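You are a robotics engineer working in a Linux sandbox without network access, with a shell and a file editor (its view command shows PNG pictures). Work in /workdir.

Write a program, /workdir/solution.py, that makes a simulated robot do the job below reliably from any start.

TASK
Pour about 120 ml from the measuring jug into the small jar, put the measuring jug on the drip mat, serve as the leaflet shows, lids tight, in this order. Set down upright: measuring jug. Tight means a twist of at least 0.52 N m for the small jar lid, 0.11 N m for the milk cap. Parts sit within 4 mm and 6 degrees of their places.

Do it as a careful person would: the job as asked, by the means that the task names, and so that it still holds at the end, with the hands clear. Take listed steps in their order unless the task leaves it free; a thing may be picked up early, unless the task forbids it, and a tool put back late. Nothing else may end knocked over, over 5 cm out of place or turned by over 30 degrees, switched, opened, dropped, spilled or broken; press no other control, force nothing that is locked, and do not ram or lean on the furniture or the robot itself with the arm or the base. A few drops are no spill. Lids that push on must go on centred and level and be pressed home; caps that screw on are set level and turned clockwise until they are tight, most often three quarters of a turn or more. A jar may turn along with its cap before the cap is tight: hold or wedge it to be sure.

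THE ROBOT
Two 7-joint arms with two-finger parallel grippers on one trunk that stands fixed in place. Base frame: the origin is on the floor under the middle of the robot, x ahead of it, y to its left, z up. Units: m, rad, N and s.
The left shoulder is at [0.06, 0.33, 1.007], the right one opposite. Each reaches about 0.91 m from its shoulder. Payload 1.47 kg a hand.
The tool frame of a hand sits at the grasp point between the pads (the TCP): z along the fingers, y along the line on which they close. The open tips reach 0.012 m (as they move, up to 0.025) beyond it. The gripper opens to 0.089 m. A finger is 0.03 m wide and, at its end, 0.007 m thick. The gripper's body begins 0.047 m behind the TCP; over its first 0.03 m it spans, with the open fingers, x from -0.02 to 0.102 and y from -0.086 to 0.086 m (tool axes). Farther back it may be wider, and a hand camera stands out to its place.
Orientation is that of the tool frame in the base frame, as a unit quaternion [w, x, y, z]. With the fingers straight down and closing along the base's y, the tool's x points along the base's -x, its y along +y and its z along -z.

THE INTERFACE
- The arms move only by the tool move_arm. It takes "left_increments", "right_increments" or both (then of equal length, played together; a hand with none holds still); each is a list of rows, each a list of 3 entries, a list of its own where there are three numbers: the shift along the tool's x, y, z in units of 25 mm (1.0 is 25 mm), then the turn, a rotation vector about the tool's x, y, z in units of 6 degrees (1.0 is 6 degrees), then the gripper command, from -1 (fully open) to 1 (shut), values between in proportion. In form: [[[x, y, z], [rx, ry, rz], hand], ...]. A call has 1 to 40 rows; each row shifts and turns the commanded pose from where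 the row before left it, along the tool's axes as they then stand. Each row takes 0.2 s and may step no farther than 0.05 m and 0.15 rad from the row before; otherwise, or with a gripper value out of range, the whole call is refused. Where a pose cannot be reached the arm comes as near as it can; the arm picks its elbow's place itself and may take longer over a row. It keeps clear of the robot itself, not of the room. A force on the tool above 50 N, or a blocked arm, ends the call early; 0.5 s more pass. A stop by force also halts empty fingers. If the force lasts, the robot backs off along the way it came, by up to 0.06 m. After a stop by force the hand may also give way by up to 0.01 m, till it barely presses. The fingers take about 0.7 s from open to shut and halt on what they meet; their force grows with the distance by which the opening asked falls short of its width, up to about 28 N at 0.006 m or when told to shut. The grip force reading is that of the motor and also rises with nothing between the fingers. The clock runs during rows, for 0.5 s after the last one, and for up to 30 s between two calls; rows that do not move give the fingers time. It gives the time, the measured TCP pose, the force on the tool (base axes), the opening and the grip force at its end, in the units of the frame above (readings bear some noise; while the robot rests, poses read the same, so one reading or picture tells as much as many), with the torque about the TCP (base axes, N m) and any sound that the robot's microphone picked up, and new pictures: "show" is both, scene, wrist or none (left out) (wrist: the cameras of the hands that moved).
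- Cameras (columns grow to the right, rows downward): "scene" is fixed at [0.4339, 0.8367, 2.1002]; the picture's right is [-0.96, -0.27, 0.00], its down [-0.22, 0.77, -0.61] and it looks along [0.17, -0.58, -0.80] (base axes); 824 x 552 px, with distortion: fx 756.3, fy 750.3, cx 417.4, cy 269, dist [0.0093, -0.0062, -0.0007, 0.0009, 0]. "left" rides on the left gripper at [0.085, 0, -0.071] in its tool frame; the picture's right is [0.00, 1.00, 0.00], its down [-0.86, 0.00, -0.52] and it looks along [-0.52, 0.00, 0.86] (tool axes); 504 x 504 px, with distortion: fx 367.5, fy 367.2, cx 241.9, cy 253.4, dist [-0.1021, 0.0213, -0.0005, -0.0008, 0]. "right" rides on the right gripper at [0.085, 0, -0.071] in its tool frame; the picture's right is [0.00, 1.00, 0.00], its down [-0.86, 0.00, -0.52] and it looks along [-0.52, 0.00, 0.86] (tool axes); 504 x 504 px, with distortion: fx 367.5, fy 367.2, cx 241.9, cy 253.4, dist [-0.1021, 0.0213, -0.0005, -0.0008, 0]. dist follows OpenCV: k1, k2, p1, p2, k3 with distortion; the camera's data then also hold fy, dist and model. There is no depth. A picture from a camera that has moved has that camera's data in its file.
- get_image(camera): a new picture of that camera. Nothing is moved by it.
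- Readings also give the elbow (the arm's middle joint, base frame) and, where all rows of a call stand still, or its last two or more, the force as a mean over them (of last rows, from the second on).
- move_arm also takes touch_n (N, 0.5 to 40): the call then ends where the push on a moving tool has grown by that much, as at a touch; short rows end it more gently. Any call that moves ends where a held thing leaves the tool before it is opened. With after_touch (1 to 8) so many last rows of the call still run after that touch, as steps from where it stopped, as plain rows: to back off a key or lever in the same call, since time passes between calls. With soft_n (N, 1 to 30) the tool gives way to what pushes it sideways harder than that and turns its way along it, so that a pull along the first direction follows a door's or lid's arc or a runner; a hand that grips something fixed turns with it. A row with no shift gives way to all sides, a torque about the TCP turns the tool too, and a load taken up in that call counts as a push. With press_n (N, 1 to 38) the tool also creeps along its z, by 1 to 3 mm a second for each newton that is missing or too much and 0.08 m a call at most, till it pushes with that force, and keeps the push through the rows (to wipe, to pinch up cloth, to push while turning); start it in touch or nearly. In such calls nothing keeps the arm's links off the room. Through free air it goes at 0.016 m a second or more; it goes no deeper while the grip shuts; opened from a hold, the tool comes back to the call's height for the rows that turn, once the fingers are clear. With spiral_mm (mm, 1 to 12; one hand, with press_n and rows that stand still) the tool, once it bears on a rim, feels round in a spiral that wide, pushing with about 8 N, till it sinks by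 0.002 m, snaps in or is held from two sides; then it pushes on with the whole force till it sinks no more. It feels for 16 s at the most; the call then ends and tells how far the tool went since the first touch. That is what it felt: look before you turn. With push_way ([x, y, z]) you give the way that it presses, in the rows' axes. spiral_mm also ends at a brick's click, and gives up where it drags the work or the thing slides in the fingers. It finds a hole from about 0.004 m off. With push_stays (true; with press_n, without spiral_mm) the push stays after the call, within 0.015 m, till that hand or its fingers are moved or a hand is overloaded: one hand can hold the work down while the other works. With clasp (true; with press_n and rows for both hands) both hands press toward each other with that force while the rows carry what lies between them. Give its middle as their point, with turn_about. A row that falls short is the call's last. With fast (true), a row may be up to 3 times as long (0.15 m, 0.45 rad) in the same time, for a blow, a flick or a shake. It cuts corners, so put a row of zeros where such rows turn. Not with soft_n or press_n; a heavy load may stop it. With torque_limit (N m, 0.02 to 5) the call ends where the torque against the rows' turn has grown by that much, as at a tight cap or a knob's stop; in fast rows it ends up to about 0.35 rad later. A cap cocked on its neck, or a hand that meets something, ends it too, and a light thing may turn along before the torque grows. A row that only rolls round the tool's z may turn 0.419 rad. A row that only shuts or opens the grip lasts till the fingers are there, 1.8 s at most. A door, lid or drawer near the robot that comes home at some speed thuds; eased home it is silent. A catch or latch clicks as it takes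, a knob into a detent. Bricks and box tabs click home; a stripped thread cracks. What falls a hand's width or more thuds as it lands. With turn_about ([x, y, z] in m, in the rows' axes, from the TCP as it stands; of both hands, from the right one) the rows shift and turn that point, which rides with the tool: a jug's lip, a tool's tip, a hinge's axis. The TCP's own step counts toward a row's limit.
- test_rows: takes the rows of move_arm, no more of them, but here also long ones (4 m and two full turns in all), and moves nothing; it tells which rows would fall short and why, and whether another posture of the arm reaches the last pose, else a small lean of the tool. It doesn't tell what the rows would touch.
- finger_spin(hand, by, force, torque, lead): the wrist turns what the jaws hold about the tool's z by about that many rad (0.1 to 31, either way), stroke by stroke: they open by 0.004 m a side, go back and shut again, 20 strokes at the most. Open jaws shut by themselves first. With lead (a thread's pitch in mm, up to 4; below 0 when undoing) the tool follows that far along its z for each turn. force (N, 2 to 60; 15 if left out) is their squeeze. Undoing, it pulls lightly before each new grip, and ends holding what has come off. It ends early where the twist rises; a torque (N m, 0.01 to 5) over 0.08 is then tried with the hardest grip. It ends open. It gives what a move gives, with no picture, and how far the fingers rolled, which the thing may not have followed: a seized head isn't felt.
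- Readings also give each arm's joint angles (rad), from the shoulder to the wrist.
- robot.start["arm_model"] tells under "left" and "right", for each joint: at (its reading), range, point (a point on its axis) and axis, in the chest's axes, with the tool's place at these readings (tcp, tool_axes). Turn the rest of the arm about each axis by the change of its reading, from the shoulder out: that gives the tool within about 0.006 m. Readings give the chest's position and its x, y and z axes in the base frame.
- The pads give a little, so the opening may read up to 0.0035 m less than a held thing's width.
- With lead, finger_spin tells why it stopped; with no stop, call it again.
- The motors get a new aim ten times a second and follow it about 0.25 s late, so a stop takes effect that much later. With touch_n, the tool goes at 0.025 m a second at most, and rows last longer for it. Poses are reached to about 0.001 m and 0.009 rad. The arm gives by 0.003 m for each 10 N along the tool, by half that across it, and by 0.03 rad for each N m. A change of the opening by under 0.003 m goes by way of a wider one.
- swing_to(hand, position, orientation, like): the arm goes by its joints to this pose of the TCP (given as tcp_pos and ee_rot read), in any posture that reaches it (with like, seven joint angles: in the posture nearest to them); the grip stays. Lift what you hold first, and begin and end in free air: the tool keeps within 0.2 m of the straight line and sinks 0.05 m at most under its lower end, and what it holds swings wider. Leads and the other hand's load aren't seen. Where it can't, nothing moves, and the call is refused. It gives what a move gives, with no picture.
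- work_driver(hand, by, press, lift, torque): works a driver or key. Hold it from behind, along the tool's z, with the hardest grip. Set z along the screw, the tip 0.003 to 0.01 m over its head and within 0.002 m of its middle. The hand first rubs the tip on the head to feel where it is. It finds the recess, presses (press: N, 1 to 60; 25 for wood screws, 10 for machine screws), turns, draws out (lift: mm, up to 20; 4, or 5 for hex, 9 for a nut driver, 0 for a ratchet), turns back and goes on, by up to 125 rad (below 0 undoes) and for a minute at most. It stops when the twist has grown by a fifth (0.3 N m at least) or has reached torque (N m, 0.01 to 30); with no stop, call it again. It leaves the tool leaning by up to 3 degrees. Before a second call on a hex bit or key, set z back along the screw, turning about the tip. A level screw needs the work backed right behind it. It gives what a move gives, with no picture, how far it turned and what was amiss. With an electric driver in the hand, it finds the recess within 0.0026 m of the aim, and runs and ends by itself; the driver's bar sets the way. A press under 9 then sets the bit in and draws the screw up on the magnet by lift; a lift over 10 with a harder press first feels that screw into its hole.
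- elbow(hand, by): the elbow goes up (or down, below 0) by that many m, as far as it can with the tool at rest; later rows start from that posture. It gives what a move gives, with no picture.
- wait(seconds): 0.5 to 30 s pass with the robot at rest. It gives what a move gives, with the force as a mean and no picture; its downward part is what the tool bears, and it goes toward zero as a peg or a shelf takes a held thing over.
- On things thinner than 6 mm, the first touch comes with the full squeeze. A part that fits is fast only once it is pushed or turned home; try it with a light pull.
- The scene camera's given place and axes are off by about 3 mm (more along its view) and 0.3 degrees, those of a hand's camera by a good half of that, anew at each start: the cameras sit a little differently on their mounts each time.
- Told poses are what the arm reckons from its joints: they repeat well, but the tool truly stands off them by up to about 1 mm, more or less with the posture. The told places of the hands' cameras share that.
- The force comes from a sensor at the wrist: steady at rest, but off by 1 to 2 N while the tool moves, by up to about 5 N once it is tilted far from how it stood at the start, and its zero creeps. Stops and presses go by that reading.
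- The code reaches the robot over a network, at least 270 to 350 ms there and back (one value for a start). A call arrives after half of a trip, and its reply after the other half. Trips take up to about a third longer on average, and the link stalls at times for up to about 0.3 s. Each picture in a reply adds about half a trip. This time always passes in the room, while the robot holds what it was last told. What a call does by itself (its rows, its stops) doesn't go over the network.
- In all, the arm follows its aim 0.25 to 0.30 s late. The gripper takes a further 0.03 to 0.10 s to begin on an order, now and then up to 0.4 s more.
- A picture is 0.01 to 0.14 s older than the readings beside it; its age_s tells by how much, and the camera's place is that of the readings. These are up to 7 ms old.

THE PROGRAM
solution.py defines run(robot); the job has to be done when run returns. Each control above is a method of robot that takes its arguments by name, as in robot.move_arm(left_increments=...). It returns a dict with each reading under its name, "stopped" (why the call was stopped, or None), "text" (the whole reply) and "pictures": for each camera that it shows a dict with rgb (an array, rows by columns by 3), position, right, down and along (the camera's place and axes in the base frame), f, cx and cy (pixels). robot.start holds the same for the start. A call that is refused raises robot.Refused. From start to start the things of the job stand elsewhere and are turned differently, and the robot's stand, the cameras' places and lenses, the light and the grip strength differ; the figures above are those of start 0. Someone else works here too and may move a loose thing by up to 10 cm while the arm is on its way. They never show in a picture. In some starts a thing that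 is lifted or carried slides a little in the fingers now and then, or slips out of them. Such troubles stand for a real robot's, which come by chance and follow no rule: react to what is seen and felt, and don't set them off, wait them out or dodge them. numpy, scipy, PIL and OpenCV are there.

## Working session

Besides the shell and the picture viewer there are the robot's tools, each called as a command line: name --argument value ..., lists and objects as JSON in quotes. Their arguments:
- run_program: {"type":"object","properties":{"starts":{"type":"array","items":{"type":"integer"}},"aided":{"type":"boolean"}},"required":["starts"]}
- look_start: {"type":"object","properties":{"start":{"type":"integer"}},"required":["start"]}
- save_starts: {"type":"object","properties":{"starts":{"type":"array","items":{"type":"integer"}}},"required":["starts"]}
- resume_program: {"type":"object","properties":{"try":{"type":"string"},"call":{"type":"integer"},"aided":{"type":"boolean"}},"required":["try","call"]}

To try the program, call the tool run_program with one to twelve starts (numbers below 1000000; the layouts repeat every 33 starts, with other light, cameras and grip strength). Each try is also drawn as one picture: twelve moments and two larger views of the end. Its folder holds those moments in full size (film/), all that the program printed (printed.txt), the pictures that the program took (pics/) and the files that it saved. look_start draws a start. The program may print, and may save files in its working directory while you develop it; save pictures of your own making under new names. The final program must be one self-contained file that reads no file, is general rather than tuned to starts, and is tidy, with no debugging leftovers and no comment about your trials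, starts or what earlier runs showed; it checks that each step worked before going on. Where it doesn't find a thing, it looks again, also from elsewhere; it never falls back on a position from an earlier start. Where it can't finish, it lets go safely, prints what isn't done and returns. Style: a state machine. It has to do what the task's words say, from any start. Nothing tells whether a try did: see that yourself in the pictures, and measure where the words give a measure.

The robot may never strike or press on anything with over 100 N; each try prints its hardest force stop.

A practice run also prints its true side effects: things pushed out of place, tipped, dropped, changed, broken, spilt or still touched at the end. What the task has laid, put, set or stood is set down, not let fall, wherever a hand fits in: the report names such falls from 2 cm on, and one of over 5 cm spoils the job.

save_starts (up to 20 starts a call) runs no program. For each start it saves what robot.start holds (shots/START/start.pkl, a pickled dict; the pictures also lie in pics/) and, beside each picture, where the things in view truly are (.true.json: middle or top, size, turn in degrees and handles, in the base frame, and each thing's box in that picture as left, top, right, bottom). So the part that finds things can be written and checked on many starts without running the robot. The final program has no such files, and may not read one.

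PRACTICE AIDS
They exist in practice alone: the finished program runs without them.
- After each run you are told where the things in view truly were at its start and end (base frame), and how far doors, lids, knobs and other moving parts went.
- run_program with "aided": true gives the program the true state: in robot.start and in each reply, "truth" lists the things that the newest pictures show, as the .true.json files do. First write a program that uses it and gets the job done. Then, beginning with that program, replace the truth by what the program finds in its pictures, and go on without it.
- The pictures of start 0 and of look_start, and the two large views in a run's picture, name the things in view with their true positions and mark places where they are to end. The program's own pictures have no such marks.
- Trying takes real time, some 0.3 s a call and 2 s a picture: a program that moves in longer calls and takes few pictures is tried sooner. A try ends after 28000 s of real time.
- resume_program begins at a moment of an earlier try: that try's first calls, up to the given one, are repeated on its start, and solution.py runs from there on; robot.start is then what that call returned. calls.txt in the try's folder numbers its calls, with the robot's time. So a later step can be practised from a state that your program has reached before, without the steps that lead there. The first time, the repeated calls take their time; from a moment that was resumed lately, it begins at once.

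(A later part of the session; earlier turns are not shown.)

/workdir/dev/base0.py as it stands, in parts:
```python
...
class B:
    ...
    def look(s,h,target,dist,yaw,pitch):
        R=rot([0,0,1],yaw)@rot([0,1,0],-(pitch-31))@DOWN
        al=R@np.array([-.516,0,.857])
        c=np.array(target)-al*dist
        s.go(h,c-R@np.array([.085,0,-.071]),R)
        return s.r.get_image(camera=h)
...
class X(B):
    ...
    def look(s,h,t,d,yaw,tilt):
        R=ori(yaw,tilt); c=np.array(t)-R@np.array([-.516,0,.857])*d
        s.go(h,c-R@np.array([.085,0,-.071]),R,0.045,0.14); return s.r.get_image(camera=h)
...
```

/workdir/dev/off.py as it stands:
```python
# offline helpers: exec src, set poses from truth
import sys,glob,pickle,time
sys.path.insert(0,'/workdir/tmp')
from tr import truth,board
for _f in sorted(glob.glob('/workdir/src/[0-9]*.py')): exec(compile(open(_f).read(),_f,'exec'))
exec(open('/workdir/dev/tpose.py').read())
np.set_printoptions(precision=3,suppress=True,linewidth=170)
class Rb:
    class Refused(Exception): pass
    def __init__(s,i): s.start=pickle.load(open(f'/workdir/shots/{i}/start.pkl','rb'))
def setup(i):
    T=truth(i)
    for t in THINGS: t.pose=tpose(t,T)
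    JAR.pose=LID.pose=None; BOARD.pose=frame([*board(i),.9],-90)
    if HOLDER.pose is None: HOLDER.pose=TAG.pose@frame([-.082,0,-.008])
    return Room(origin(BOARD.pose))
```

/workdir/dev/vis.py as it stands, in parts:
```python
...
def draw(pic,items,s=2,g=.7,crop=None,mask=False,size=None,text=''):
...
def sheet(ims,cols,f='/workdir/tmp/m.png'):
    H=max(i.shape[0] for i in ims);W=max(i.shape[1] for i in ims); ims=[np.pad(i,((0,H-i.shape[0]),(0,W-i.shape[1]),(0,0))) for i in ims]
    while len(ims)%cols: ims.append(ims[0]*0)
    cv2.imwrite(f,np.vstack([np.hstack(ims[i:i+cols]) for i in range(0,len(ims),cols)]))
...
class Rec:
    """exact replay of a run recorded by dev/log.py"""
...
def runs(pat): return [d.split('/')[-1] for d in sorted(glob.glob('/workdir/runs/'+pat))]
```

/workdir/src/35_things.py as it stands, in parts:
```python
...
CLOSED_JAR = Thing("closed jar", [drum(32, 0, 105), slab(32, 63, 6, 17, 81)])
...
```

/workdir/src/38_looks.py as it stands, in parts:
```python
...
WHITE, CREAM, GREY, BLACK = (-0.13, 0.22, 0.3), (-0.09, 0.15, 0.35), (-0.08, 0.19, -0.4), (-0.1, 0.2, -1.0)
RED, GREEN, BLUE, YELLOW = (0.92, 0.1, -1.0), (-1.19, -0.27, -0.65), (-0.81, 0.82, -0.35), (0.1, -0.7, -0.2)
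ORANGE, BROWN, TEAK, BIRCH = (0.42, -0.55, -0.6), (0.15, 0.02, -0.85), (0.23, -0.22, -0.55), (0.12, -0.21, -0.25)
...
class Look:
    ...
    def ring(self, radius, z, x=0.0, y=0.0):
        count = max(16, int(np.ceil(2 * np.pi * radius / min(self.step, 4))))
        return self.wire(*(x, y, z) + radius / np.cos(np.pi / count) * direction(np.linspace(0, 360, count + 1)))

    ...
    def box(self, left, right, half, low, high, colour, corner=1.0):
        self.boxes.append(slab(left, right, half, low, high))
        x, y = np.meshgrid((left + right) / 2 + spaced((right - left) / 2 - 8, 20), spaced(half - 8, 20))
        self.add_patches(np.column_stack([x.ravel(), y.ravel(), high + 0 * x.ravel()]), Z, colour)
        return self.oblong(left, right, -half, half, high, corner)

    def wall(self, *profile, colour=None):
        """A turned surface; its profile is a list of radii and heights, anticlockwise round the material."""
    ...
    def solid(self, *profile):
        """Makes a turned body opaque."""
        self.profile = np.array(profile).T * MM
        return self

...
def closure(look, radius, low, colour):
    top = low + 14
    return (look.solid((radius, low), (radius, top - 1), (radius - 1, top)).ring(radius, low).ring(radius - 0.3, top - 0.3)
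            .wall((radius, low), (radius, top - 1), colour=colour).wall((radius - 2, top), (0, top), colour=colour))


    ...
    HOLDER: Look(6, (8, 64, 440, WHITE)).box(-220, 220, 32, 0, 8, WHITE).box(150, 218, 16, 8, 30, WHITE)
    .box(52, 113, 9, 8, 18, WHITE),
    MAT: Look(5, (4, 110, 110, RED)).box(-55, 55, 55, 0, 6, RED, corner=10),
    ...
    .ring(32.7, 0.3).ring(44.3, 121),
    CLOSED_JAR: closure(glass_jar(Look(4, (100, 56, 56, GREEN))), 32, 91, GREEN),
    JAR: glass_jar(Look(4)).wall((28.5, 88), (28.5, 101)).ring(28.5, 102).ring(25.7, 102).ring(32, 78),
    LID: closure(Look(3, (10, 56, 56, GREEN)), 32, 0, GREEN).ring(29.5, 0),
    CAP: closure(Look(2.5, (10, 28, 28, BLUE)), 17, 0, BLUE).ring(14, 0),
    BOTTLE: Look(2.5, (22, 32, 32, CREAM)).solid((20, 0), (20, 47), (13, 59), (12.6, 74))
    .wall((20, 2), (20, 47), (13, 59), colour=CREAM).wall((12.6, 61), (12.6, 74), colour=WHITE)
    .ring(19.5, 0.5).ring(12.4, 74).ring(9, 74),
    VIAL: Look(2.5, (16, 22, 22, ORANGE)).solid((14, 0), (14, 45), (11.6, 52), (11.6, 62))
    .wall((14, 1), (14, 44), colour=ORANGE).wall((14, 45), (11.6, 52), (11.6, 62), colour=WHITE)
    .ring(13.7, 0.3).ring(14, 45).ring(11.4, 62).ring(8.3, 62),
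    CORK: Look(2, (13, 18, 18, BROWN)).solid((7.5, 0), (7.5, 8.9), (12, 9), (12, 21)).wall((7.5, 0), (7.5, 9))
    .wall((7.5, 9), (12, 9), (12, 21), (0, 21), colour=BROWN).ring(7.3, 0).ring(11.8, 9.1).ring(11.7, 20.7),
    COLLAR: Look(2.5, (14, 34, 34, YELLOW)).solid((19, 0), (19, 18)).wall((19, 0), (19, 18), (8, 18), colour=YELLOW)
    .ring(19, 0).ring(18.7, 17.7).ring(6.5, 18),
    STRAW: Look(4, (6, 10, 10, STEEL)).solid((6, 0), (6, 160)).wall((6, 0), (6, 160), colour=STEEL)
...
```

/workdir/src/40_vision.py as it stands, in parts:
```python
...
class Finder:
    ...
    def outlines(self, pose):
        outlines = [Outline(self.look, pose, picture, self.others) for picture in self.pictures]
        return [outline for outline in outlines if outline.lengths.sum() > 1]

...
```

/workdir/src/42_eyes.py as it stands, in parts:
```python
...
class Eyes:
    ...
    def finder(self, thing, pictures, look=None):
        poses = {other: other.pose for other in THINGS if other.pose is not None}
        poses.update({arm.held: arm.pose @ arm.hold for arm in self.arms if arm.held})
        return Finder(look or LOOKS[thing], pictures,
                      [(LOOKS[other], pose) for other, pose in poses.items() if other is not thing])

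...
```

```bash
cd /workdir && cat src/50_job.py dev/log.py dev/exp2.py dev/tpose.py dev/vis.py
```

```text
# ------------------------------------------------------------------------------------------------ the job

SPOUT = np.array([-0.051, 0, 0.122])
# The spout's way while the jug tips: the tilt, how far it stays short of the jar's axis, its height over the rim.
POUR_PATH = np.array([(0, 0.045, 0.06), (30, 0.026, 0.045), (55, 0.013, 0.024), (70, 0.011, 0.016), (88, 0.010, 0.012)])
RETRIES = 5


def pouring(jar, heading, tilt):
    """The jug's pose when it is tipped toward heading over a jar that stands at a point."""
    short, height = (np.interp(tilt, POUR_PATH[:, 0], POUR_PATH[:, k]) for k in (1, 2))
    lip = frame(jar + (JAR.height + height) * Z - short * direction(heading), heading + 180)
    return turned(lip, lip[:3, 1], -tilt) @ frame(-SPOUT)


class Job(Skills):
    """The state machine. Each state does one step, checks it, and names the next state."""

    def run(self):
        state, setbacks = self.survey, 0
        while state:
            try:
                state, setbacks = state(), 0
            except Setback as setback:
                print(f"{state.__name__}: {setback}")
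                setbacks += 1
                if setbacks > RETRIES:
                    return
                self.recover()

    def recover(self):
        for arm in self.arms:
            try:
                self.check_grip(arm)
            except Setback:
                arm.held = None

    def holding(self, thing):
        return next((arm for arm in self.arms if arm.held is thing), None)

    def survey(self):
        return self.stage_jar

    def stage_jar(self):
        """Stands the jar where two hands can open it and the jug can be tipped over it."""
        jar = CLOSED_JAR
        within = [(self.left.model.shoulder, 0.575), (self.right.model.shoulder, 0.86)]
        found = []
        for number, spot in enumerate(self.room.free_spots(0.048, origin(jar.pose), within, jar)[:14]):
            pours = self.pour_plans(self.left, spot, inverse(JUG_BY_HANDLE[1].tool))
            yaws = [yaw for yaw in ALL_ROUND
                    if distance_to(self.room.clutter(jar), apply(frame(spot, yaw), (0.055, 0, 0.02))) > 0.025]
            holds = pours and self.hold_plans(spot, 1, yaws)
            choices = holds and self.choices(jar, [frame(spot, holds[0].yaw)])
            if choices:
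                found.append((pours[0].cost + holds[0].cost + choices[0].cost, frame(spot, holds[0].yaw), choices))
                found.sort(key=lambda option: option[0])
            if found and found[0][0] < 7 + number:
                break
        if not found:
            raise Setback("there is no room to open the jar")
        _, target, choices = found[0]
        self.set_down(self.holding(jar) or self.pick(choices, jar), [target])
        return self.open_jar

    def hold_jar(self, sense):
        jar = CLOSED_JAR
        self.park(self.left)
        plan = self.go(self.right, self.hold_plans(origin(jar.pose), sense, [yaw_of(jar.pose)]), "the jar's handle")
        self.close_on(self.right, jar, plan.grasp, plan.stroke[1])

    def let_go_of_jar(self):
        self.right.grip(JAR_BY_HANDLE[0].opening)
        self.right.move(backed(self.right.pose, APPROACH))

    def open_jar(self):
        arm = self.left
        self.hold_jar(1)
        seat = CLOSED_JAR.pose @ PLACES[LID][1]
        plan = self.go(arm, self.twist_plans(arm, LID, seat, 1, [CLOSED_JAR]), "the jar's lid")
        self.unscrew(arm, plan, seat)
        JAR.pose, LID.pose, CLOSED_JAR.pose = CLOSED_JAR.pose, arm.pose @ inverse(plan.grasp.tool), None
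        self.lift(arm, LID, plan.grasp)
        self.let_go_of_jar()
        return self.lay_lid_aside

    def lay_lid_aside(self):
        self.park(self.right)
        spots = [spot for spot in self.room.free_spots(0.05, np.array([0.45, 0.3, COUNTER]), [(self.left.model.shoulder, 0.62)], LID)
                 if norm(spot - origin(JAR.pose)) > 0.13]
        self.set_down(self.left, [frame(spot) for spot in spots[:3]])
        return self.take_jug

    def pour_plans(self, arm, jar, hold, near=None):
        strokes = [[pouring(jar, heading, tilt) @ inverse(hold) for tilt in POUR_PATH[:, 0]] for heading in ALL_ROUND]
        hand = np.concatenate([hand_balls([JUG_BY_HANDLE[0].width]), JUG.balls(hold)])
        return arm.rate(strokes, hand, self.room.blocks(JUG, JAR, CLOSED_JAR), 0.0, self.resting(arm.other), near)

    def on_mat(self):
        return [MAT.pose @ frame(MAT.height * Z, yaw) for yaw in ALL_ROUND]

    def take_jug(self):
        choices = []
        for choice in self.choices(JUG, self.on_mat(), JUG_BY_HANDLE):
            pours = self.pour_plans(choice.arm, origin(JAR.pose), inverse(choice.grasp.tool), choice.plan.last)
            if pours:
                choice.cost += pours[0].cost
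                choices.append(choice)
        self.pick(cheapest(choices), JUG)
        return self.pour

    def put_jug_on_mat(self):
        arm = self.holding(JUG)
        self.park(arm.other)
        self.set_down(arm, self.on_mat())
        return self.seat_jar

    def place(self, part):
        """Brings a part to its place; returns the arm, which still holds it."""
        base, place = PLACES[part]
        arm = self.holding(part) or self.pick(self.choices(part, [base.pose @ place], but=[] if base is BOARD else [base]), part)
        self.insert(arm)
        return arm

    def seat(self, part):
        arm = self.place(part)
        self.release(arm)
        self.sight(arm, part, self.eyes.shoot(arm.name))

    def seat_jar(self):
        self.seat(JAR)
        return self.fit_lid


def run(robot):
    Job(robot).run()

import os,json,time,traceback,pickle
np.set_printoptions(precision=4,suppress=True,linewidth=170)
def startno(): return int(os.getcwd().split('start')[-1].split('_')[0])
_LOG=open('log.txt','w',buffering=1); _T0=time.time(); _N=[0,0]; _TR={}; _NEW=set()
def log(*a): print(*a,file=_LOG)
def _ctx(n=3): return '/'.join([f.name for f in traceback.extract_stack()[:-2] if f.name not in('play','probe','stay','run','<module>','main','_w','_run_code','_run_module_as_main','call','_call','_shoot')][-n:])
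_call0=Arm.call
def _call(self,control,**k):
    _N[0]+=1
    try: r=_call0(self,control,**k)
    except self.robot.Refused as e: log('REFUSED',control,str(e)[:200]); raise
    h=self.name; n=len(k.get(h+'_increments',[]))
    ex={a:b for a,b in r.items() if not a.startswith(('left','right','chest','time_s','stop','text','pictures','truth','scene','arm_model'))}
    log(f"#{_N[0]} {r['time_s']:.1f} {h[0]} {_ctx()} n{n}",*[f'{a}={b:.3g}' for a,b in k.items() if a in('touch_n','press_n','torque_limit','spiral_mm')],*[str(r[h+'_'+a]).replace(' ','') for a in('tcp_pos','force','moment','width','grasp_force')],f"y{yaw_of(self.pose):.1f}",(r['stopped'] or '').split(': ',1)[-1][:60],ex or '',*[l for l in r['text'].split('\n') if any(w in l.lower() for w in('sound','click','thud','crack','heard','microph'))])
    return r
Arm.call=_call
def _shoot(s,arm=None):
    name=arm.name if arm else 'scene'
    if arm: arm.settle()
    r=s.robot.get_image(camera=name); _N[0]+=1; _N[1]+=1; T={t['name']:t for t in r.get('truth',[])}; _TR.update(T); _NEW.clear(); _NEW.update(T)
    d=r['pictures'][name]; os.makedirs('rec',exist_ok=True)
    pickle.dump(dict(cam=name,data={k:v for k,v in d.items() if k!='rgb'},truth=T,ctx=_ctx(4),readings={k:v for k,v in s.arms[0].readings.items() if k.startswith(('left','right'))},
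        poses={t.name:t.pose for t in THINGS},held={a.name:a.held and (a.held.name,a.hold) for a in s.arms}),open(f'rec/{_N[1]:03d}.pkl','wb'))
    log('PIC',_N[1],name,_ctx(),[k for k in r if k not in('pictures','truth','text')][:4] if _N[1]==1 else '')
    return s.develop(d,arm)
Eyes.shoot=_shoot
def savestart(robot):
    os.makedirs('rec',exist_ok=True); pickle.dump(dict(robot.start),open('rec/start.pkl','wb')); _TR.update({t['name']:t for t in robot.start.get('truth',[])})

BS={15:(.615,.13),10:(.615,.18),32:(.615,.18),25:(.615,.23),9:(.665,.03)}
class Exp(Job):
    def survey(s):
        for t in THINGS: t.pose=tpose(t,s.eyes.T)
        JAR.pose=LID.pose=None; BOARD.pose=frame([*BS[startno()%33],.9],-90)
        if HOLDER.pose is None: HOLDER.pose=TAG.pose@frame([-.082,0,-.008])
        s.room=Room(origin(BOARD.pose))
        if RESUMED: return s.open_jar
        s.park(s.right)
        for arm,V in((s.left,[(.15,.05),(-.14,0),(-.15,.27)]),(s.right,[(.14,-.1),(-.15,-.12),(-.14,-.37)])):
            for v in V: s.view(arm,s.room.centre+[*v,0],.36,55)
            s.park(arm)
        return s.stage_jar if startno()%33==25 else s.small
    def unscrew(s,a,plan,seat):
        c=origin(seat); a.grip(plan.grasp.opening)
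        for k in range(8):
            a.move(shifted(plan.stroke[1],Z*(.01+.001*k)*(k>0)),step=.008); a.grip(0)
            s.swivel(a,c,plan.sweep,8 if k else 4); s.eyes.shoot('right'); s.eyes.say(JAR,LID)
            r=a.probe(shifted(a.pose,.012*Z),step=.002,touch_n=4); s.right.stay(2)
            if not r['stopped'] and abs(a.reading('force')[2])<1.5: break
            a.grip(plan.grasp.opening); s.swivel(a,c,-plan.sweep,8)
        plan.grasp=GRASPS[LID][0]
    def pour(s):
        a=s.holding(JUG); c=origin(JAR.pose); P=s.pour_plans(a,c,a.hold); plan=s.go(a,P,'pour'); h=ALL_ROUND[plan.index]; log('heading',h,'jar',c,'hold',a.hold.round(4).tolist())
        s.eyes.shoot(a.name); s.eyes.say(JUG,JAR)
        rest=s.resting; s.resting=lambda arm:tuple(np.concatenate(x) for x in zip(a.outline(plan.first),a.outline(plan.last),a.outline((plan.first+plan.last)/2)))
        s.view(a.other,c+Z*.06,.22,15); s.resting=rest
        to=lambda t:pouring(c,h,t)@inverse(a.hold)
        a.move(to(30),to(45),turn=.07)
        for t in (55,60,64,67,70,72,74,76,78,80):
            a.move(to(t),turn=.02); log('TILT',t,lean_of(a.pose@a.hold)); s.eyes.shoot(a.other.name); s.eyes.say(JUG,JAR)
            a.call('wait',seconds=2.0); log('   mean',a.reading('mean force'))
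            s.eyes.shoot(a.other.name)
            if t in(64,72,80): s.eyes.shoot(a.name)
        a.move(to(70),to(55),to(30),to(0),turn=.09); a.call('wait',seconds=1.0); s.eyes.shoot(a.name); s.eyes.shoot(a.other.name)
        return s.put_jug_on_mat
    def screw(s,lid,press,limit):
        a=s.place(lid); s.release(a); base,pl=PLACES[lid]; s.eyes.shoot(a.name); s.eyes.say(lid,base); seat=base.pose@pl; c=origin(seat)
        plan=s.go(a,s.twist_plans(a,lid,seat,-1,[base]),'lid')
        for k in range(6):
            a.move(plan.stroke[1],step=.008); a.grip(0)
            for j in range(2):
                r=s.swivel(a,c,plan.sweep/2,8,press_n=press,torque_limit=limit)
                if r['stopped']: return a,c,plan
            s.eyes.shoot(a.name); s.eyes.say(lid,base)
            if (k+1)*-plan.sweep>700: break
            a.grip(plan.grasp.opening); s.swivel(a,c,-plan.sweep,8)
        return a,c,plan
    def fit_lid(s):
        a,c,plan=s.screw(LID,12,.12); s.eyes.shoot(a.name); s.eyes.say(JAR,LID)
        a.grip(.08); a.move(shifted(a.pose,Z*.04)); CLOSED_JAR.pose=tpose(CLOSED_JAR,s.eyes.T); JAR.pose=LID.pose=None
        H=s.hold_plans(origin(CLOSED_JAR.pose),-1); d=wrap(H[0].yaw-yaw_of(CLOSED_JAR.pose)); seat=CLOSED_JAR.pose@PLACES[LID][1]
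        plan=s.go(a,s.twist_plans(a,LID,seat,np.sign(d),[CLOSED_JAR]),'lid'); a.move(plan.stroke[1],step=.008); a.grip(0); s.swivel(a,c,d,8); a.grip(.08); a.move(shifted(a.pose,Z*.04))
        s.eyes.shoot(a.name); s.eyes.say(JAR,LID); CLOSED_JAR.pose=tpose(CLOSED_JAR,s.eyes.T)
        s.hold_jar(-1)
        plan=s.go(a,s.twist_plans(a,LID,seat,-1,[CLOSED_JAR]),'lid'); a.move(plan.stroke[1],step=.008); a.grip(0)
        for i in range(25):
            s.swivel(a,c,-4,2)
            if a.reading('moment')[2]>1.5: break
        s.right.stay(2); s.eyes.shoot('right'); s.eyes.say(JAR,LID,BOARD); a.grip(.08); a.move(shifted(a.pose,Z*.04)); s.let_go_of_jar()
    def small(s):
        s.seat(BOTTLE)
        a,c,plan=s.screw(CAP,12,.08)
        for f in(12,12,18,18,24,24,30,30,30): s.swivel(a,c,-6,1.5,press_n=f,push_stays=True); s.eyes.shoot(a.name); s.eyes.say(CAP,BOTTLE)
        a.grip(.05); a.move(shifted(a.pose,Z*.05))
        return s.small2
    def small2(s):
        s.seat(VIAL)
        a=s.place(CORK); s.release(a); s.eyes.shoot(a.name); s.eyes.say(CORK,VIAL); a.grip(0)
        top=shifted(a.pose,[0,0,.912+.053+.021+.0243-a.pose[2,3]]); a.move(shifted(top,Z*.01))
        s.lower(a,top)
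        for f in(8,12,16,20,25,30,36): a.stay(5,press_n=f,push_stays=True)
        a.move(shifted(a.pose,Z*.06)); s.eyes.shoot(a.name); s.eyes.say(CORK,VIAL)
        return s.small3
    def small3(s):
        s.seat(STRAW); return s.small4
    def small4(s):
        s.seat(STIRRER); return s.small5
    def small5(s):
        s.seat(TAG)
RETRIES=1
def run(robot):
    global RESUMED
    RESUMED='arm_model' not in robot.start or robot.start['time_s']>1; fixstart(robot)
    if RESUMED:
        robot.start['truth']=T25+robot.get_image(camera='scene')['truth']+robot.get_image(camera='right')['truth']
    Exp(robot).run(); log('real',time.time()-_T0)

T25=[{"name": "measuring jug", "centre": [0.78, 0.071, 0.961], "yaw": 102.0, "tilt": 0}, {"name": "small jar", "centre": [0.392, -0.19, 0.951], "yaw": -108.0, "tilt": 0}, {"name": "drip mat", "centre": [0.59, 0.005, 0.903], "yaw": -90.0, "tilt": 0}, {"name": "little milk bottle", "centre": [0.532, 0.61, 0.937], "yaw": 165.0, "tilt": 0}, {"name": "syrup vial", "centre": [0.368, 0.346, 0.931], "yaw": -179.0, "tilt": 0}, {"name": "steel straw", "centre": [0.48, 0.106, 0.988], "yaw": -90.0, "tilt": 0}, {"name": "wooden stirrer", "centre": [0.48, 0.066, 0.983], "yaw": -90.0, "tilt": 0}, {"name": "order tag", "centre": [0.48, 0.188, 0.931], "yaw": -90.0, "tilt": 0}, {"name": "small jar lid", "centre": [0.397, -0.175, 0.998], "yaw": -108.0, "tilt": 0}, {"name": "milk cap", "centre": [0.56, 0.513, 0.907], "yaw": -27.0, "tilt": 0}, {"name": "vial cork", "centre": [0.475, 0.445, 0.918], "yaw": -157.0, "tilt": 0}, {"name": "pump collar", "centre": [0.41, 0.0, 0.909], "yaw": -84.0, "tilt": 0}, {"name": "garnish holder", "centre": [0.48, 0.27, 0.915], "yaw": -90.0, "tilt": 0}]
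TNAME={'closed jar':'small jar','jar lid':'small jar lid','milk bottle':'little milk bottle','cork':'vial cork','straw':'steel straw','stirrer':'wooden stirrer'}
def tpose(th,T):
    t=T.get(TNAME.get(th.name,th.name))
    if t is None: return None
    c=np.array(t['centre'],float)
    if th in(JUG,JAR,CLOSED_JAR): c=c-(.016 if th is JUG else .0158)*direction(t['yaw'])
    p=frame(c,t['yaw'])
    if t['tilt']>8: p=turned(p,p[:3,1],t['tilt'])
    return backed(p,(JAR if th is CLOSED_JAR else th).height/2)
# offline vision helpers
exec(open('/workdir/dev/off.py').read())
import json,os,re
CAM=None
def tool_of(d):
    A=np.array([d['right'],d['down'],d['along']],float); c,s=np.cos(np.radians(31.12)),np.sin(np.radians(31.12))
    M=np.array([[0,1,0],[-c,0,-s],[-s,0,c]]); p=np.eye(4); p[:3,:3]=A.T@M; p[:3,3]=np.array(d['position'])-p[:3,:3]@[.085,0,-.0706]; return p
def rawpic(f):
    f=f.replace('.png',''); d=json.load(open(f+'.json')); d['rgb']=cv2.imread(f+'.png')[:,:,::-1].copy(); return d
def draw(pic,items,s=2,g=.7,crop=None,mask=False,size=None,text=''):
    im=(255*(pic.rgb[:,:,::-1]/255.)**g).astype(np.uint8)
    if mask: im[pic.free_depth<8]=im[pic.free_depth<8]//2+np.array([60,0,0],np.uint8)
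    o=np.zeros(2)
    if crop is not None:
        P=np.concatenate([pic.project(ol.points) for ol in items]) if crop is True else pic.project(crop)
        if not len(P): P=np.array([[0,0],[500,500]])
        c=(P.min(0)+P.max(0))/2; h=(P.max(0)-P.min(0)).max()/2*1.15+10; o=c-h; s=size/(2*h)
        im=cv2.warpAffine(im,np.array([[s,0,-s*o[0]],[0,s,-s*o[1]]]),(size,size),flags=cv2.INTER_CUBIC)
    else: im=cv2.warpAffine(im,np.array([[s,0,0],[0,s,0.]]),(int(im.shape[1]*s),int(im.shape[0]*s)),flags=cv2.INTER_CUBIC)
    for ol in items:
        for p in pic.project(ol.points): cv2.circle(im,tuple(np.round((p-o)*s*16).astype(int).tolist()),11,(0,255,255),-1,cv2.LINE_AA,4)
    cv2.putText(im,text,(2,12),0,.42,(255,255,0),1)
    return im
def sheet(ims,cols,f='/workdir/tmp/m.png'):
    H=max(i.shape[0] for i in ims);W=max(i.shape[1] for i in ims); ims=[np.pad(i,((0,H-i.shape[0]),(0,W-i.shape[1]),(0,0))) for i in ims]
    while len(ims)%cols: ims.append(ims[0]*0)
    cv2.imwrite(f,np.vstack([np.hstack(ims[i:i+cols]) for i in range(0,len(ims),cols)]))
def runpics(run):
    """[(file, hand, tcp, width, truth dict, context)] for the logged shots of an experiment run"""
    out=[]; last={}; files=sorted(f for f in glob.glob(f'/workdir/runs/{run}/pics/*.png') if '/000_' not in f); L=open(f'/workdir/runs/{run}/log.txt').read().split('\n')
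    n=sum(l.startswith('PIC') for l in L); files=files[len(files)-n:]
    for l in L:
        m=re.match(r'[\d.]+ ([lr]) (\S+) .*?(\[.*?\]) \[.*?\] \[.*?\] ([\d.]+)',l)
        if m: last[m[1]]=(np.array(eval(m[3])),float(m[4]),m[2])
        if l.startswith('PIC'):
            _,k,h=l.split(); k=int(k); out.append((files[k-1],h,*last[h[0]],{t['name']:t for t in json.load(open(f'/workdir/runs/{run}/truth{k:03d}.json'))}))
    return out
class FakeArm:
    def __init__(s,name): s.name=name; s.held=None
    def outline(s): return np.array([[0,0,-5.]]),np.array([.01])
def replay(run):
    """pictures of an old experiment run, developed; yields (file,arm,picture,ctx,truth)"""
    i=int(run.split('start')[1]); setup(i%33); r=Rb(i%33); A={h:FakeArm(h) for h in('left','right')}
    for h,a in A.items():
        d=rawpic(f'/workdir/runs/008_start{i}/pics/000_{h}'); r.start['pictures'][h]=d; a.pose=tool_of(d); a.width=.0888
    e=Eyes(r,list(A.values())); e.room=Room(origin(BOARD.pose)); TT={}
    for h,a in A.items(): e.develop(r.start['pictures'][h],a)
    for f,h,tcp,w,ctx,T in runpics(run):
        a=A[h]; d=rawpic(f); a.pose=tool_of(d); a.width=w; TT.update(T)
        for t in THINGS:
            if t is not BOARD and tpose(t,TT) is not None: t.pose=tpose(t,TT)
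        if JAR.pose is not None and LID.pose is not None and norm(origin(LID.pose)-origin(JAR.pose)-.091*Z)<.0025: JAR.pose=LID.pose=None
        else: CLOSED_JAR.pose=None
        yield f,e,a,e.develop(d,a),ctx,T
BYNAME={t.name:t for t in THINGS}
class Rec:
    """exact replay of a run recorded by dev/log.py"""
    def __init__(s,run):
        s.dir=d=f'/workdir/runs/{run}'; s.start=pickle.load(open(d+'/rec/start.pkl','rb')); s.rd=dict(s.start); s.no=int(run.split('start')[1].split('_')[0])
        s.arms={h:Arm(s,h,s.rd) for h in('left','right')}; s.eyes=Eyes(s,list(s.arms.values()))
        s.recs=[pickle.load(open(f,'rb')) for f in sorted(glob.glob(d+'/rec/[0-9]*.pkl'))]
        s.files=sorted((f for f in glob.glob(d+'/pics/*.png') if '/000_' not in f),key=lambda f:int(f.split('/')[-1].split('_')[0]))[-len(s.recs):]
        for t in THINGS: t.pose=None
        s.first=[s.eyes.develop(s.start['pictures'][c],s.arms.get(c)) for c in('scene','left','right') if c in s.start['pictures']]
        s.eyes.room=Room(board(s.no%33)); s.T={t['name']:t for t in s.start.get('truth',[])}
    def pic(s,n,beliefs=True):
        r=s.recs[n-1]; s.rd.update(r['readings']); s.T.update(r['truth']); s.r=r; s.arm=s.arms.get(r['cam'])
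        if beliefs:
            for t in THINGS: t.pose=r['poses'].get(t.name)
        for h,a in s.arms.items(): a.held,a.hold=(BYNAME[r['held'][h][0]],r['held'][h][1]) if r['held'][h] else (None,None)
        return s.eyes.develop(dict(r['data'],rgb=cv2.imread(s.files[n-1])[:,:,::-1]),s.arm)
def runs(pat): return [d.split('/')[-1] for d in sorted(glob.glob('/workdir/runs/'+pat))]
```

View /workdir/start0/pics/000_scene.png

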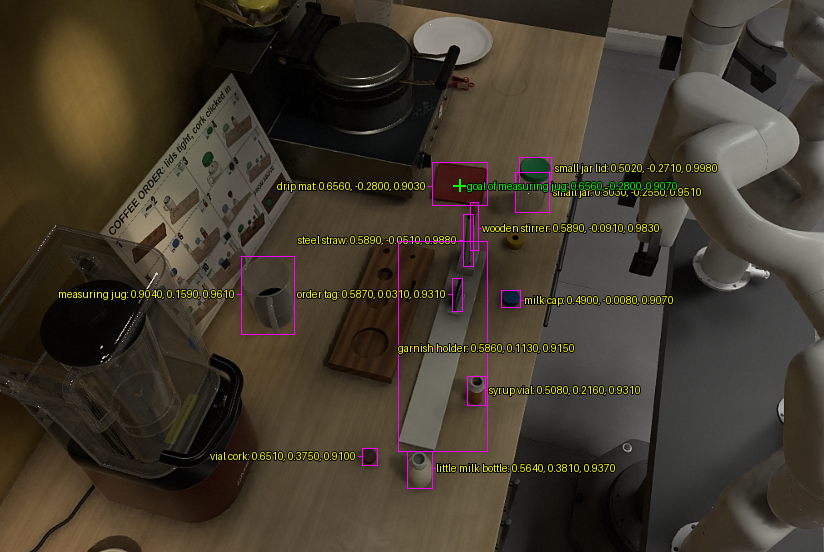

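```bash
cd /workdir && cat dev/off.py dev/exp4.py tmp/det.py dev/cal.py dev/mock.py dev/lg.sh dev/res.py; nproc; free -g | head -2; ls runs; ls runs/011_start34 runs/011_start34/pics
```

```text
# offline helpers: exec src, set poses from truth
import sys,glob,pickle,time
sys.path.insert(0,'/workdir/tmp')
from tr import truth,board
for _f in sorted(glob.glob('/workdir/src/[0-9]*.py')): exec(compile(open(_f).read(),_f,'exec'))
exec(open('/workdir/dev/tpose.py').read())
np.set_printoptions(precision=3,suppress=True,linewidth=170)
class Rb:
    class Refused(Exception): pass
    def __init__(s,i): s.start=pickle.load(open(f'/workdir/shots/{i}/start.pkl','rb'))
def setup(i):
    T=truth(i)
    for t in THINGS: t.pose=tpose(t,T)
    JAR.pose=LID.pose=None; BOARD.pose=frame([*board(i),.9],-90)
    if HOLDER.pose is None: HOLDER.pose=TAG.pose@frame([-.082,0,-.008])
    return Room(origin(BOARD.pose))

class Exp(Job):
    def survey(s):
        e=s.eyes; P=s.robot.start['pictures']; pics=[e.develop(P['scene']),e.develop(P['left'],s.left),e.develop(P['right'],s.right)]
        BOARD.pose=e.find(BOARD,pics).pose; e.room=s.room=Room(origin(BOARD.pose))
        def upd():
            for t in THINGS:
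                if t not in(BOARD,JAR,LID): t.pose=tpose(t,_TR)
        upd(); s.park(s.right)
        for arm,V in((s.left,[(.15,.08),(-.14,0),(-.15,.27)]),(s.right,[(.14,-.1),(-.15,-.1),(-.14,-.37)])):
            for v in V: s.view(arm,s.room.centre+[*v,0],.36,58)
            upd()
            todo=[(t,.2,50) for t in(BOTTLE,VIAL,CAP,CORK) if t.pose is not None and not t.upright and (t.pose[1,3]>0)==(arm is s.left)]+[(CLOSED_JAR,.25,45)]*(arm is s.right)
            for t,d,sl in todo:
                h=heading_of(t.middle-arm.model.shoulder)
                for dh in(-35,35):
                    try: s.view(arm,t.middle,d,sl,h+dh)
                    except Setback as x: log(x)
            if arm is s.left: s.park(arm)
def run(robot):
    savestart(robot); Exp(robot).run(); log('real',time.time()-_T0,'cpu',time.process_time())
exec(open('/workdir/dev/vis.py').read())
from collections import defaultdict
R=defaultdict(list); ims=[]
for i in eval(sys.argv[1]):
    setup(i); true={t:t.pose for t in THINGS}
    for t in THINGS: t.pose=None
    r=Rb(i); L,Rr=arms=[Arm(r,h,r.start) for h in('left','right')]; e=Eyes(r,arms); P=r.start['pictures']
    pics=[e.develop(P['scene']),e.develop(P['left'],L),e.develop(P['right'],Rr)]
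    for t in [BOARD,HOLDER,MAT,JUG,CLOSED_JAR,COLLAR,VIAL,CAP,BOTTLE,CORK]:
        t0=time.time(); m=e.find(t,pics); dt=time.time()-t0
        if m is None: print(i,t.name,'none',true[t] is not None); continue
        t.pose=m.pose
        if t is BOARD:
            e.room=Room(origin(m.pose)); e.counter_tones={a:[] for a in arms+[None]}
            for p,a in zip(pics,[None,L,Rr]): e.balance(p,e.counter_tones[a])
        if t is HOLDER:
            for o,u in(TAG,.082),(STRAW,.164),(STIRRER,.204): o.pose=m.pose@frame((u,0,.008))
        if true[t] is None: err=np.full(3,np.nan); dy=dl=np.nan
        else:
            err=(t.middle-apply(true[t],Z*t.height/2))*1000; dy=wrap(yaw_of(m.pose)-yaw_of(true[t])) if len(t.turns)==1 else 0; dl=lean_of(m.pose)-lean_of(true[t])
        bad=not(norm(err)<5 and abs(dy)<8 and abs(dl)<5)
        if bad:
            print(i,t.name,err.round(1),f'dyaw {dy:.0f} lean {lean_of(m.pose):.0f} dl {dl:.0f} q {m.lines:.2f} {m.colours:.2f} len {m.length:.0f}')
            if true[t] is not None:
                o=max(e.finder(t,pics).outlines(m.pose),key=lambda o:o.lengths.sum()); ims.append(draw(o.picture,[o],crop=True,size=185,text=f'{i} {t.name}'))
            if m.quality<LIKELY: t.pose=None
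        else: R[t.name].append([*err,dy,m.lines,m.colours,m.quality,dt])
np.set_printoptions(precision=2)
for k,v in R.items(): v=np.array(v); print(f'{k:15}',len(v),'mean',v[:,:4].mean(0),'sd',v[:,:4].std(0),'min',v[:,4:7].min(0),'med',np.median(v[:,4:],0))
if ims: sheet(ims[:40],8)
# size calibration of the looks from edge residuals: cal.py "runs pattern" "[THINGS]" maxdist
import sys,glob
for _f in sorted(glob.glob('/workdir/src/[0-3]*.py')): pass
src=open('/workdir/dev/off.py').read().replace("open(_f).read()","open(_f).read().replace('self.lines = np.concatenate([self.lines, rows])','self.lines = np.concatenate([self.lines, rows]); self.g=getattr(self,\"g\",[]); self.g+=[max(self.g,default=-1)+(side==1)]*len(rows)').replace('self.colours, self.areas =','self.which=lines; self.colours, self.areas =')")
exec(open('/workdir/dev/vis.py').read().replace("open('/workdir/dev/off.py').read()","src"))
want=eval(sys.argv[2]); far=float(sys.argv[3]); data={t:[] for t in want}; errs={t:[] for t in want}
def take(e,pic,T):
    for t in want:
        if t.pose is None or (TNAME.get(t.name,t.name) not in T and t not in FLAT) or not t.upright or norm(t.middle-pic.eye)>far+t.extent*.7: continue
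        F=e.finder(t,[pic]); o=F.outlines(t.pose)
        if not o or o[0].which.mean()<.3: continue
        m=F.refine(F.scan([t.pose],patch_of(.003,.001))[0],expected=t.pose); o=F.outlines(m.pose)
        if not o: continue
        o=o[0]; r,c=o.misses(3.5); J=o.rates(origin(m.pose)); g=np.array(LOOKS[t].g)[o.which]; G=max(LOOKS[t].g)+1; L=LOOKS[t].lines
        loc=apply(inverse(m.pose),o.points); cen=np.array([L[np.array(LOOKS[t].g)==k,:3].mean(0) for k in range(G)])[g]; ax=unit(L[o.which,3:6])
        straight=np.array([np.ptp(unit(L[np.array(LOOKS[t].g)==k,3:6]),axis=0).max()<.01 and not L[np.array(LOOKS[t].g)==k,6].any() for k in range(G)])[g]
        out=np.where(L[o.which,6:7]!=0,unit(loc-L[o.which,:3]),np.where(straight[:,None],abs(np.cross(ax,Z)),unit(loc-cen)))
        B=np.zeros((len(r),2*G)); B[np.arange(len(r)),2*g]=(J[:,:3]*(out@m.pose[:3,:3].T)).sum(1)*MM; B[np.arange(len(r)),2*g+1]=J[:,2]*MM
        data[t].append((r,c,o.lengths,J[:,[0,1,2,3,4,5]]*[MM,MM,MM,.01,.01,.01],B,g)); d=(origin(m.pose)-origin(t.pose))/MM; v=unit((t.middle-pic.eye)*[1,1,0])
        errs[t].append([d@v,np.cross(v,d)[2],d[0],d[1],m.lines,m.colours])
for pat in sys.argv[1].split():
  for run in runs(pat):
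    if run<'011':
        for f,e,a,pic,ctx,T in replay(run): take(e,pic,T)
        continue
    R=Rec(run)
    for n in range(1,len(R.recs)+1):
        pic=R.pic(n)
        for t in THINGS:
            if t.pose is not None and t is not BOARD and tpose(t,R.T) is not None: t.pose=tpose(t,R.T)
        if run<'012': BOARD.pose=frame([*board(R.no%33),.9],-90)
        take(R.eyes,pic,R.r['truth'])
np.set_printoptions(precision=2)
for t,D in data.items():
    if not D: continue
    G=max(LOOKS[t].g)+1; x=np.zeros(2*G); Pp=np.diag([.01,.01,6,4,4,.01])
    for it in range(4):
        H=np.eye(2*G)*.3; b=np.zeros(2*G); cl=np.zeros(G); ln=np.zeros(G)+1e-9; sp=np.zeros(G)
        for r,c,l,A,B,g in D:
            w=c*l/8; p=np.linalg.solve((A.T*w)@A+Pp,(A.T*w)@(r-B@x)); e=r-B@x-A@p; w=w/(1+e**2); K=np.linalg.inv((A.T*w)@A+Pp); C=(B.T*w)@A
            H+=(B.T*w)@B-C@K@C.T; b+=(B.T*w)@r-C@K@((A.T*w)@r); np.add.at(cl,g,c*l); np.add.at(ln,g,l); np.add.at(sp,g,c*l*abs(e))
        x=np.linalg.solve(H,b)
    E=np.array(errs[t]); print('==',t.name,len(D),'err(away,side,x,y)',np.median(E[:,:4],0),'sd',E[:,:2].std(0),'lines',np.percentile(E[:,4],[0,10,50]),'col',np.percentile(E[:,5],[0,10,50]))
    for k in range(G):
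        L=LOOKS[t].lines[np.array(LOOKS[t].g)==k]/MM; c=L[:,:3].mean(0)
        if ln[k]>150: print(f"  {'wall' if L[:,6].any() else 'wire'} c({c[0]:.0f},{c[1]:.1f},{c[2]:.1f}) r{abs(L[:,6]).mean() or norm(L[:,:3]-c).mean():.1f}: dr {x[2*k]:+.2f} dz {x[2*k+1]:+.2f} clar {cl[k]/ln[k]:.2f} e {sp[k]/cl[k]:.2f}")
# kinematic stand-in for the robot (no contacts): catches exceptions and planning failures offline
import sys,pickle,os,numpy as np
sys.path.insert(0,'/workdir/tmp'); from tr import truth
n=int(sys.argv[1]); os.makedirs(f'/workdir/tmp/mock_start{n}',exist_ok=True); os.chdir(f'/workdir/tmp/mock_start{n}')
G={}; exec(compile(open('/workdir/solution.py').read(),'/workdir/solution.py','exec'),G); globals().update({k:v for k,v in G.items() if k[0]!='_'})
class Mock:
    class Refused(Exception): pass
    def __init__(s):
        s.start=pickle.load(open(f'/workdir/shots/{n%33}/start.pkl','rb')); s.start['truth']=list(truth(n%33).values()); s.r={k:v for k,v in s.start.items() if k not in('truth',)}
        s.m={h:ArmModel(s.start['arm_model'][h],1.0071*Z) for h in('left','right')}
    def set(s,h,q):
        assert np.isfinite(q).all(),'lost'
        p=s.m[h].tool(q); s.r.update({h+'_joint angles':q,h+'_tcp_pos':origin(p).round(4).tolist(),h+'_ee_rot':np.roll(Rotation.from_matrix(p[:3,:3]).as_quat(),1)}); return dict(s.r)
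    def swing_to(s,hand,position,orientation,like): s.r['time_s']+=1.5+abs(np.array(like)-s.r[hand+'_joint angles']).max(); return s.set(hand,np.array(like))
    def wait(s,seconds): return dict(s.r)
    def get_image(s,camera): return {'pictures':s.start['pictures'],'truth':[]}
    def move_arm(s,turn_about=(0,0,0),**k):
        h='left' if 'left_increments' in k else 'right'; q=np.array(s.r[h+'_joint angles']); p=s.m[h].tool(q)@frame(turn_about); P=[]
        for d,w,g in k[h+'_increments']:
            m=frame(np.array(d)*.025); m[:3,:3]=spin(np.radians(w)*6); p=p@m; P.append(p@frame(-np.array(turn_about)))
        s.r[h+'_width']=(1-g)/2*.089; s.r['time_s']+=.85+.2*len(P)
        return s.set(h,s.m[h].track(q[None],np.array([P]))[0,-1])
def sq(self,arm,thing,grasp): arm.grip(grasp.width)
Skills.squeeze=sq; Skills.check_grip=lambda s,a:0
G['run'](Mock())
#!/bin/bash
# compact log view: lg.sh file
grep -v -e PIC -e 'travel' -e 'close_on/move' -e 'close_on/grip' -e 'release/' -e 'insert/move' -e 'lift/move' $1 | sed 's/the force on the tool changed by as much.*/TOUCH/; s/little milk //; s/small //; s/measuring //' | cut -c1-170 | awk '/^   /{printf " |%s",$0;next}{printf "\n%s",$0}' | sed 's/  */ /g; s/TRUE //g; s/\b0\././g; s/, /,/g'

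import pickle
def fixstart(robot):
    if 'arm_model' not in robot.start: robot.start['arm_model']=ARMM
class Rig:
    def __init__(s,robot):
        fixstart(robot); s.robot=robot; rd=dict(robot.start); s.L,s.R=Arm(robot,'left',rd),Arm(robot,'right',rd); s.L.other=s.R; s.R.other=s.L; s.L.call('wait',seconds=.5)
    def tr(s,cam,*names):
        r=s.robot.get_image(camera=cam); N={t['name']:t for t in r['truth']}
        log('   TRUE',*[(n,N[n]['centre'],N[n]['yaw'],N[n]['tilt']) for n in names if n in N]); return N
ARMM={"left": {"point": [[0.06, 0.33, 0.0], [0.06, 0.33, 0.0], [0.0059, 0.3785, 0.2838], [0.0427, 0.3435, 0.2969], [0.2527, 0.1424, 0.4939], [0.2527, 0.1424, 0.4939], [0.3077, 0.0898, 0.397]], "range": [[-3.05433, 3.05433], [-2.02458, 2.05949], [-3.05433, 3.05433], [-0.05236, 3.15905], [-3.05433, 3.05433], [-1.65806, 3.10669], [-3.05433, 3.05433]]}, "right": {"point": [[0.06, -0.33, 0.0], [0.06, -0.33, 0.0], [0.001, -0.3832, 0.282], [0.0396, -0.3506, 0.2963], [0.2277, -0.1937, 0.5479], [0.2277, -0.1937, 0.5479], [0.2859, -0.1448, 0.451]], "range": [[-3.05433, 3.05433], [-2.02458, 2.05949], [-3.05433, 3.05433], [-0.05236, 3.15905], [-3.05433, 3.05433], [-1.65806, 3.10669], [-3.05433, 3.05433]]}}
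2
               total        used        free      shared  buff/cache   available
Mem:               3           0           3           0           0           3
003_start0
004_start11
005_start0
005_start3
006_start10
006_start11
006_start15
006_start44
006_start7
007_start11
007_start15
007_start23
007_start44
007_start48
007_start81
008_start15
008_start25
009_start25
010_start25
011_start34
011_start35
011_start36
011_start37
011_start38
011_start39
011_start40
011_start47
011_start52
011_start55
011_start60
011_start61
runs/011_start34:
calls.txt
film
film.png
log.txt
pics
printed.txt
rec
solution.py

runs/011_start34/pics:
000_left.json
000_left.png
000_right.json
000_right.png
000_scene.json
000_scene.png
005_left.json
005_left.png
009_left.json
009_left.png
012_left.json
012_left.png
016_left.json
016_left.png
020_left.json
020_left.png
026_right.json
026_right.png
030_right.json
030_right.png
034_right.json
034_right.png
037_right.json
037_right.png
041_right.json
041_right.png
```

```bash
cd /workdir && python - <<'E'
import re
p='src/38_looks.py'; s=open(p).read()
def rep(a,b):
    global s
    assert a in s,a
    s=s.replace(a,b)
rep('''    top = low + 14
    return (look.solid((radius, low), (radius, top - 1), (radius - 1, top)).ring(radius, low).ring(radius - 0.3, top - 0.3)
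            .wall((radius, low), (radius, top - 1), colour=colour).wall((radius - 2, top), (0, top), colour=colour))''',
'''    top = low + 14
    return (look.solid((radius, low), (radius, top)).ring(radius, low + 0.8).ring(radius - 0.1, top)
            .wall((radius, low + 1), (radius, top - 1), colour=colour).wall((radius - 2, top), (0, top), colour=colour))''')
rep("GREEN))), 32, 91","GREEN))), 31.3, 91"); rep("GREEN)), 32, 0","GREEN)), 31.3, 0"); rep("BLUE)), 17, 0","BLUE)), 16.25, 0")
rep('''.wall((28.5, 88), (28.5, 101)).ring(28.5, 102).ring(25.7, 102).ring(32, 78)''','''.wall((28.2, 88), (28.2, 101)).ring(28.2, 102).ring(25.4, 102).ring(31.7, 78)''')
rep('''.solid((20, 0), (20, 47), (13, 59), (12.6, 74))
    .wall((20, 2), (20, 47), (13, 59), colour=CREAM).wall((12.6, 61), (12.6, 74), colour=WHITE)
    .ring(19.5, 0.5).ring(12.4, 74).ring(9, 74)''','''.solid((19, 0), (20, 2), (20, 45), (12.4, 58), (12, 74))
    .wall((20, 2), (20, 45), (13, 57), colour=CREAM).wall((12.35, 60), (12.35, 73), colour=WHITE)
    .ring(19.7, 1.5).ring(12, 74).ring(8.8, 74)''')
rep('''.solid((14, 0), (14, 45), (11.6, 52), (11.6, 62))
    .wall((14, 1), (14, 44), colour=ORANGE).wall((14, 45), (11.6, 52), (11.6, 62), colour=WHITE)
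    .ring(13.7, 0.3).ring(14, 45).ring(11.4, 62).ring(8.3, 62)''','''.solid((14, 0), (14, 46), (11.6, 53), (11.6, 62))
    .wall((14, 1), (14, 44), colour=ORANGE).wall((14, 46), (11.6, 53), (11.6, 62), colour=WHITE)
    .ring(13.8, 1).ring(14, 46).ring(11.4, 62).ring(8.1, 62)''')
rep('''.solid((7.5, 0), (7.5, 8.9), (12, 9), (12, 21)).wall((7.5, 0), (7.5, 9))
    .wall((7.5, 9), (12, 9), (12, 21), (0, 21), colour=BROWN).ring(7.3, 0).ring(11.8, 9.1).ring(11.7, 20.7)''',
'''.solid((7.2, 0), (7.5, 8.9), (12, 9), (12, 19.5), (10.5, 21))
    .wall((7.5, 0), (7.5, 9)).wall((7.5, 9), (12, 9), (12, 19.5), (0, 19.5), colour=BROWN)
    .ring(7, 0).ring(12, 9.1).ring(11.8, 19.6)''')
rep('''.solid((19, 0), (19, 18)).wall((19, 0), (19, 18), (8, 18), colour=YELLOW)
    .ring(19, 0).ring(18.7, 17.7).ring(6.5, 18)''','''.solid((18.4, 0), (18.4, 18))
    .wall((18.4, 0), (18.4, 18), (8, 18), colour=YELLOW).ring(18.4, 0.6).ring(18.2, 18).ring(6, 18)''')
rep(".box(52, 113, 9, 8, 18, WHITE)",".box(52, 113, 10, 8, 18, WHITE)")
open(p,'w').write(s)
E
cat > tmp/jarv.py <<'E'
exec(open('/workdir/dev/vis.py').read())
ims=[]
for run in runs('011*'):
    R=Rec(run); N=len(R.recs)
    for n in (N-1,N):
        pic=R.pic(n); t=CLOSED_JAR; o=R.eyes.finder(t,[pic]).outlines(t.pose)
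        ims.append(draw(pic,[],crop=o[0].points,size=240,text=run[-2:]))
sheet(ims[:18],6)
E
python tmp/jarv.py
```

```text
(no output)
```

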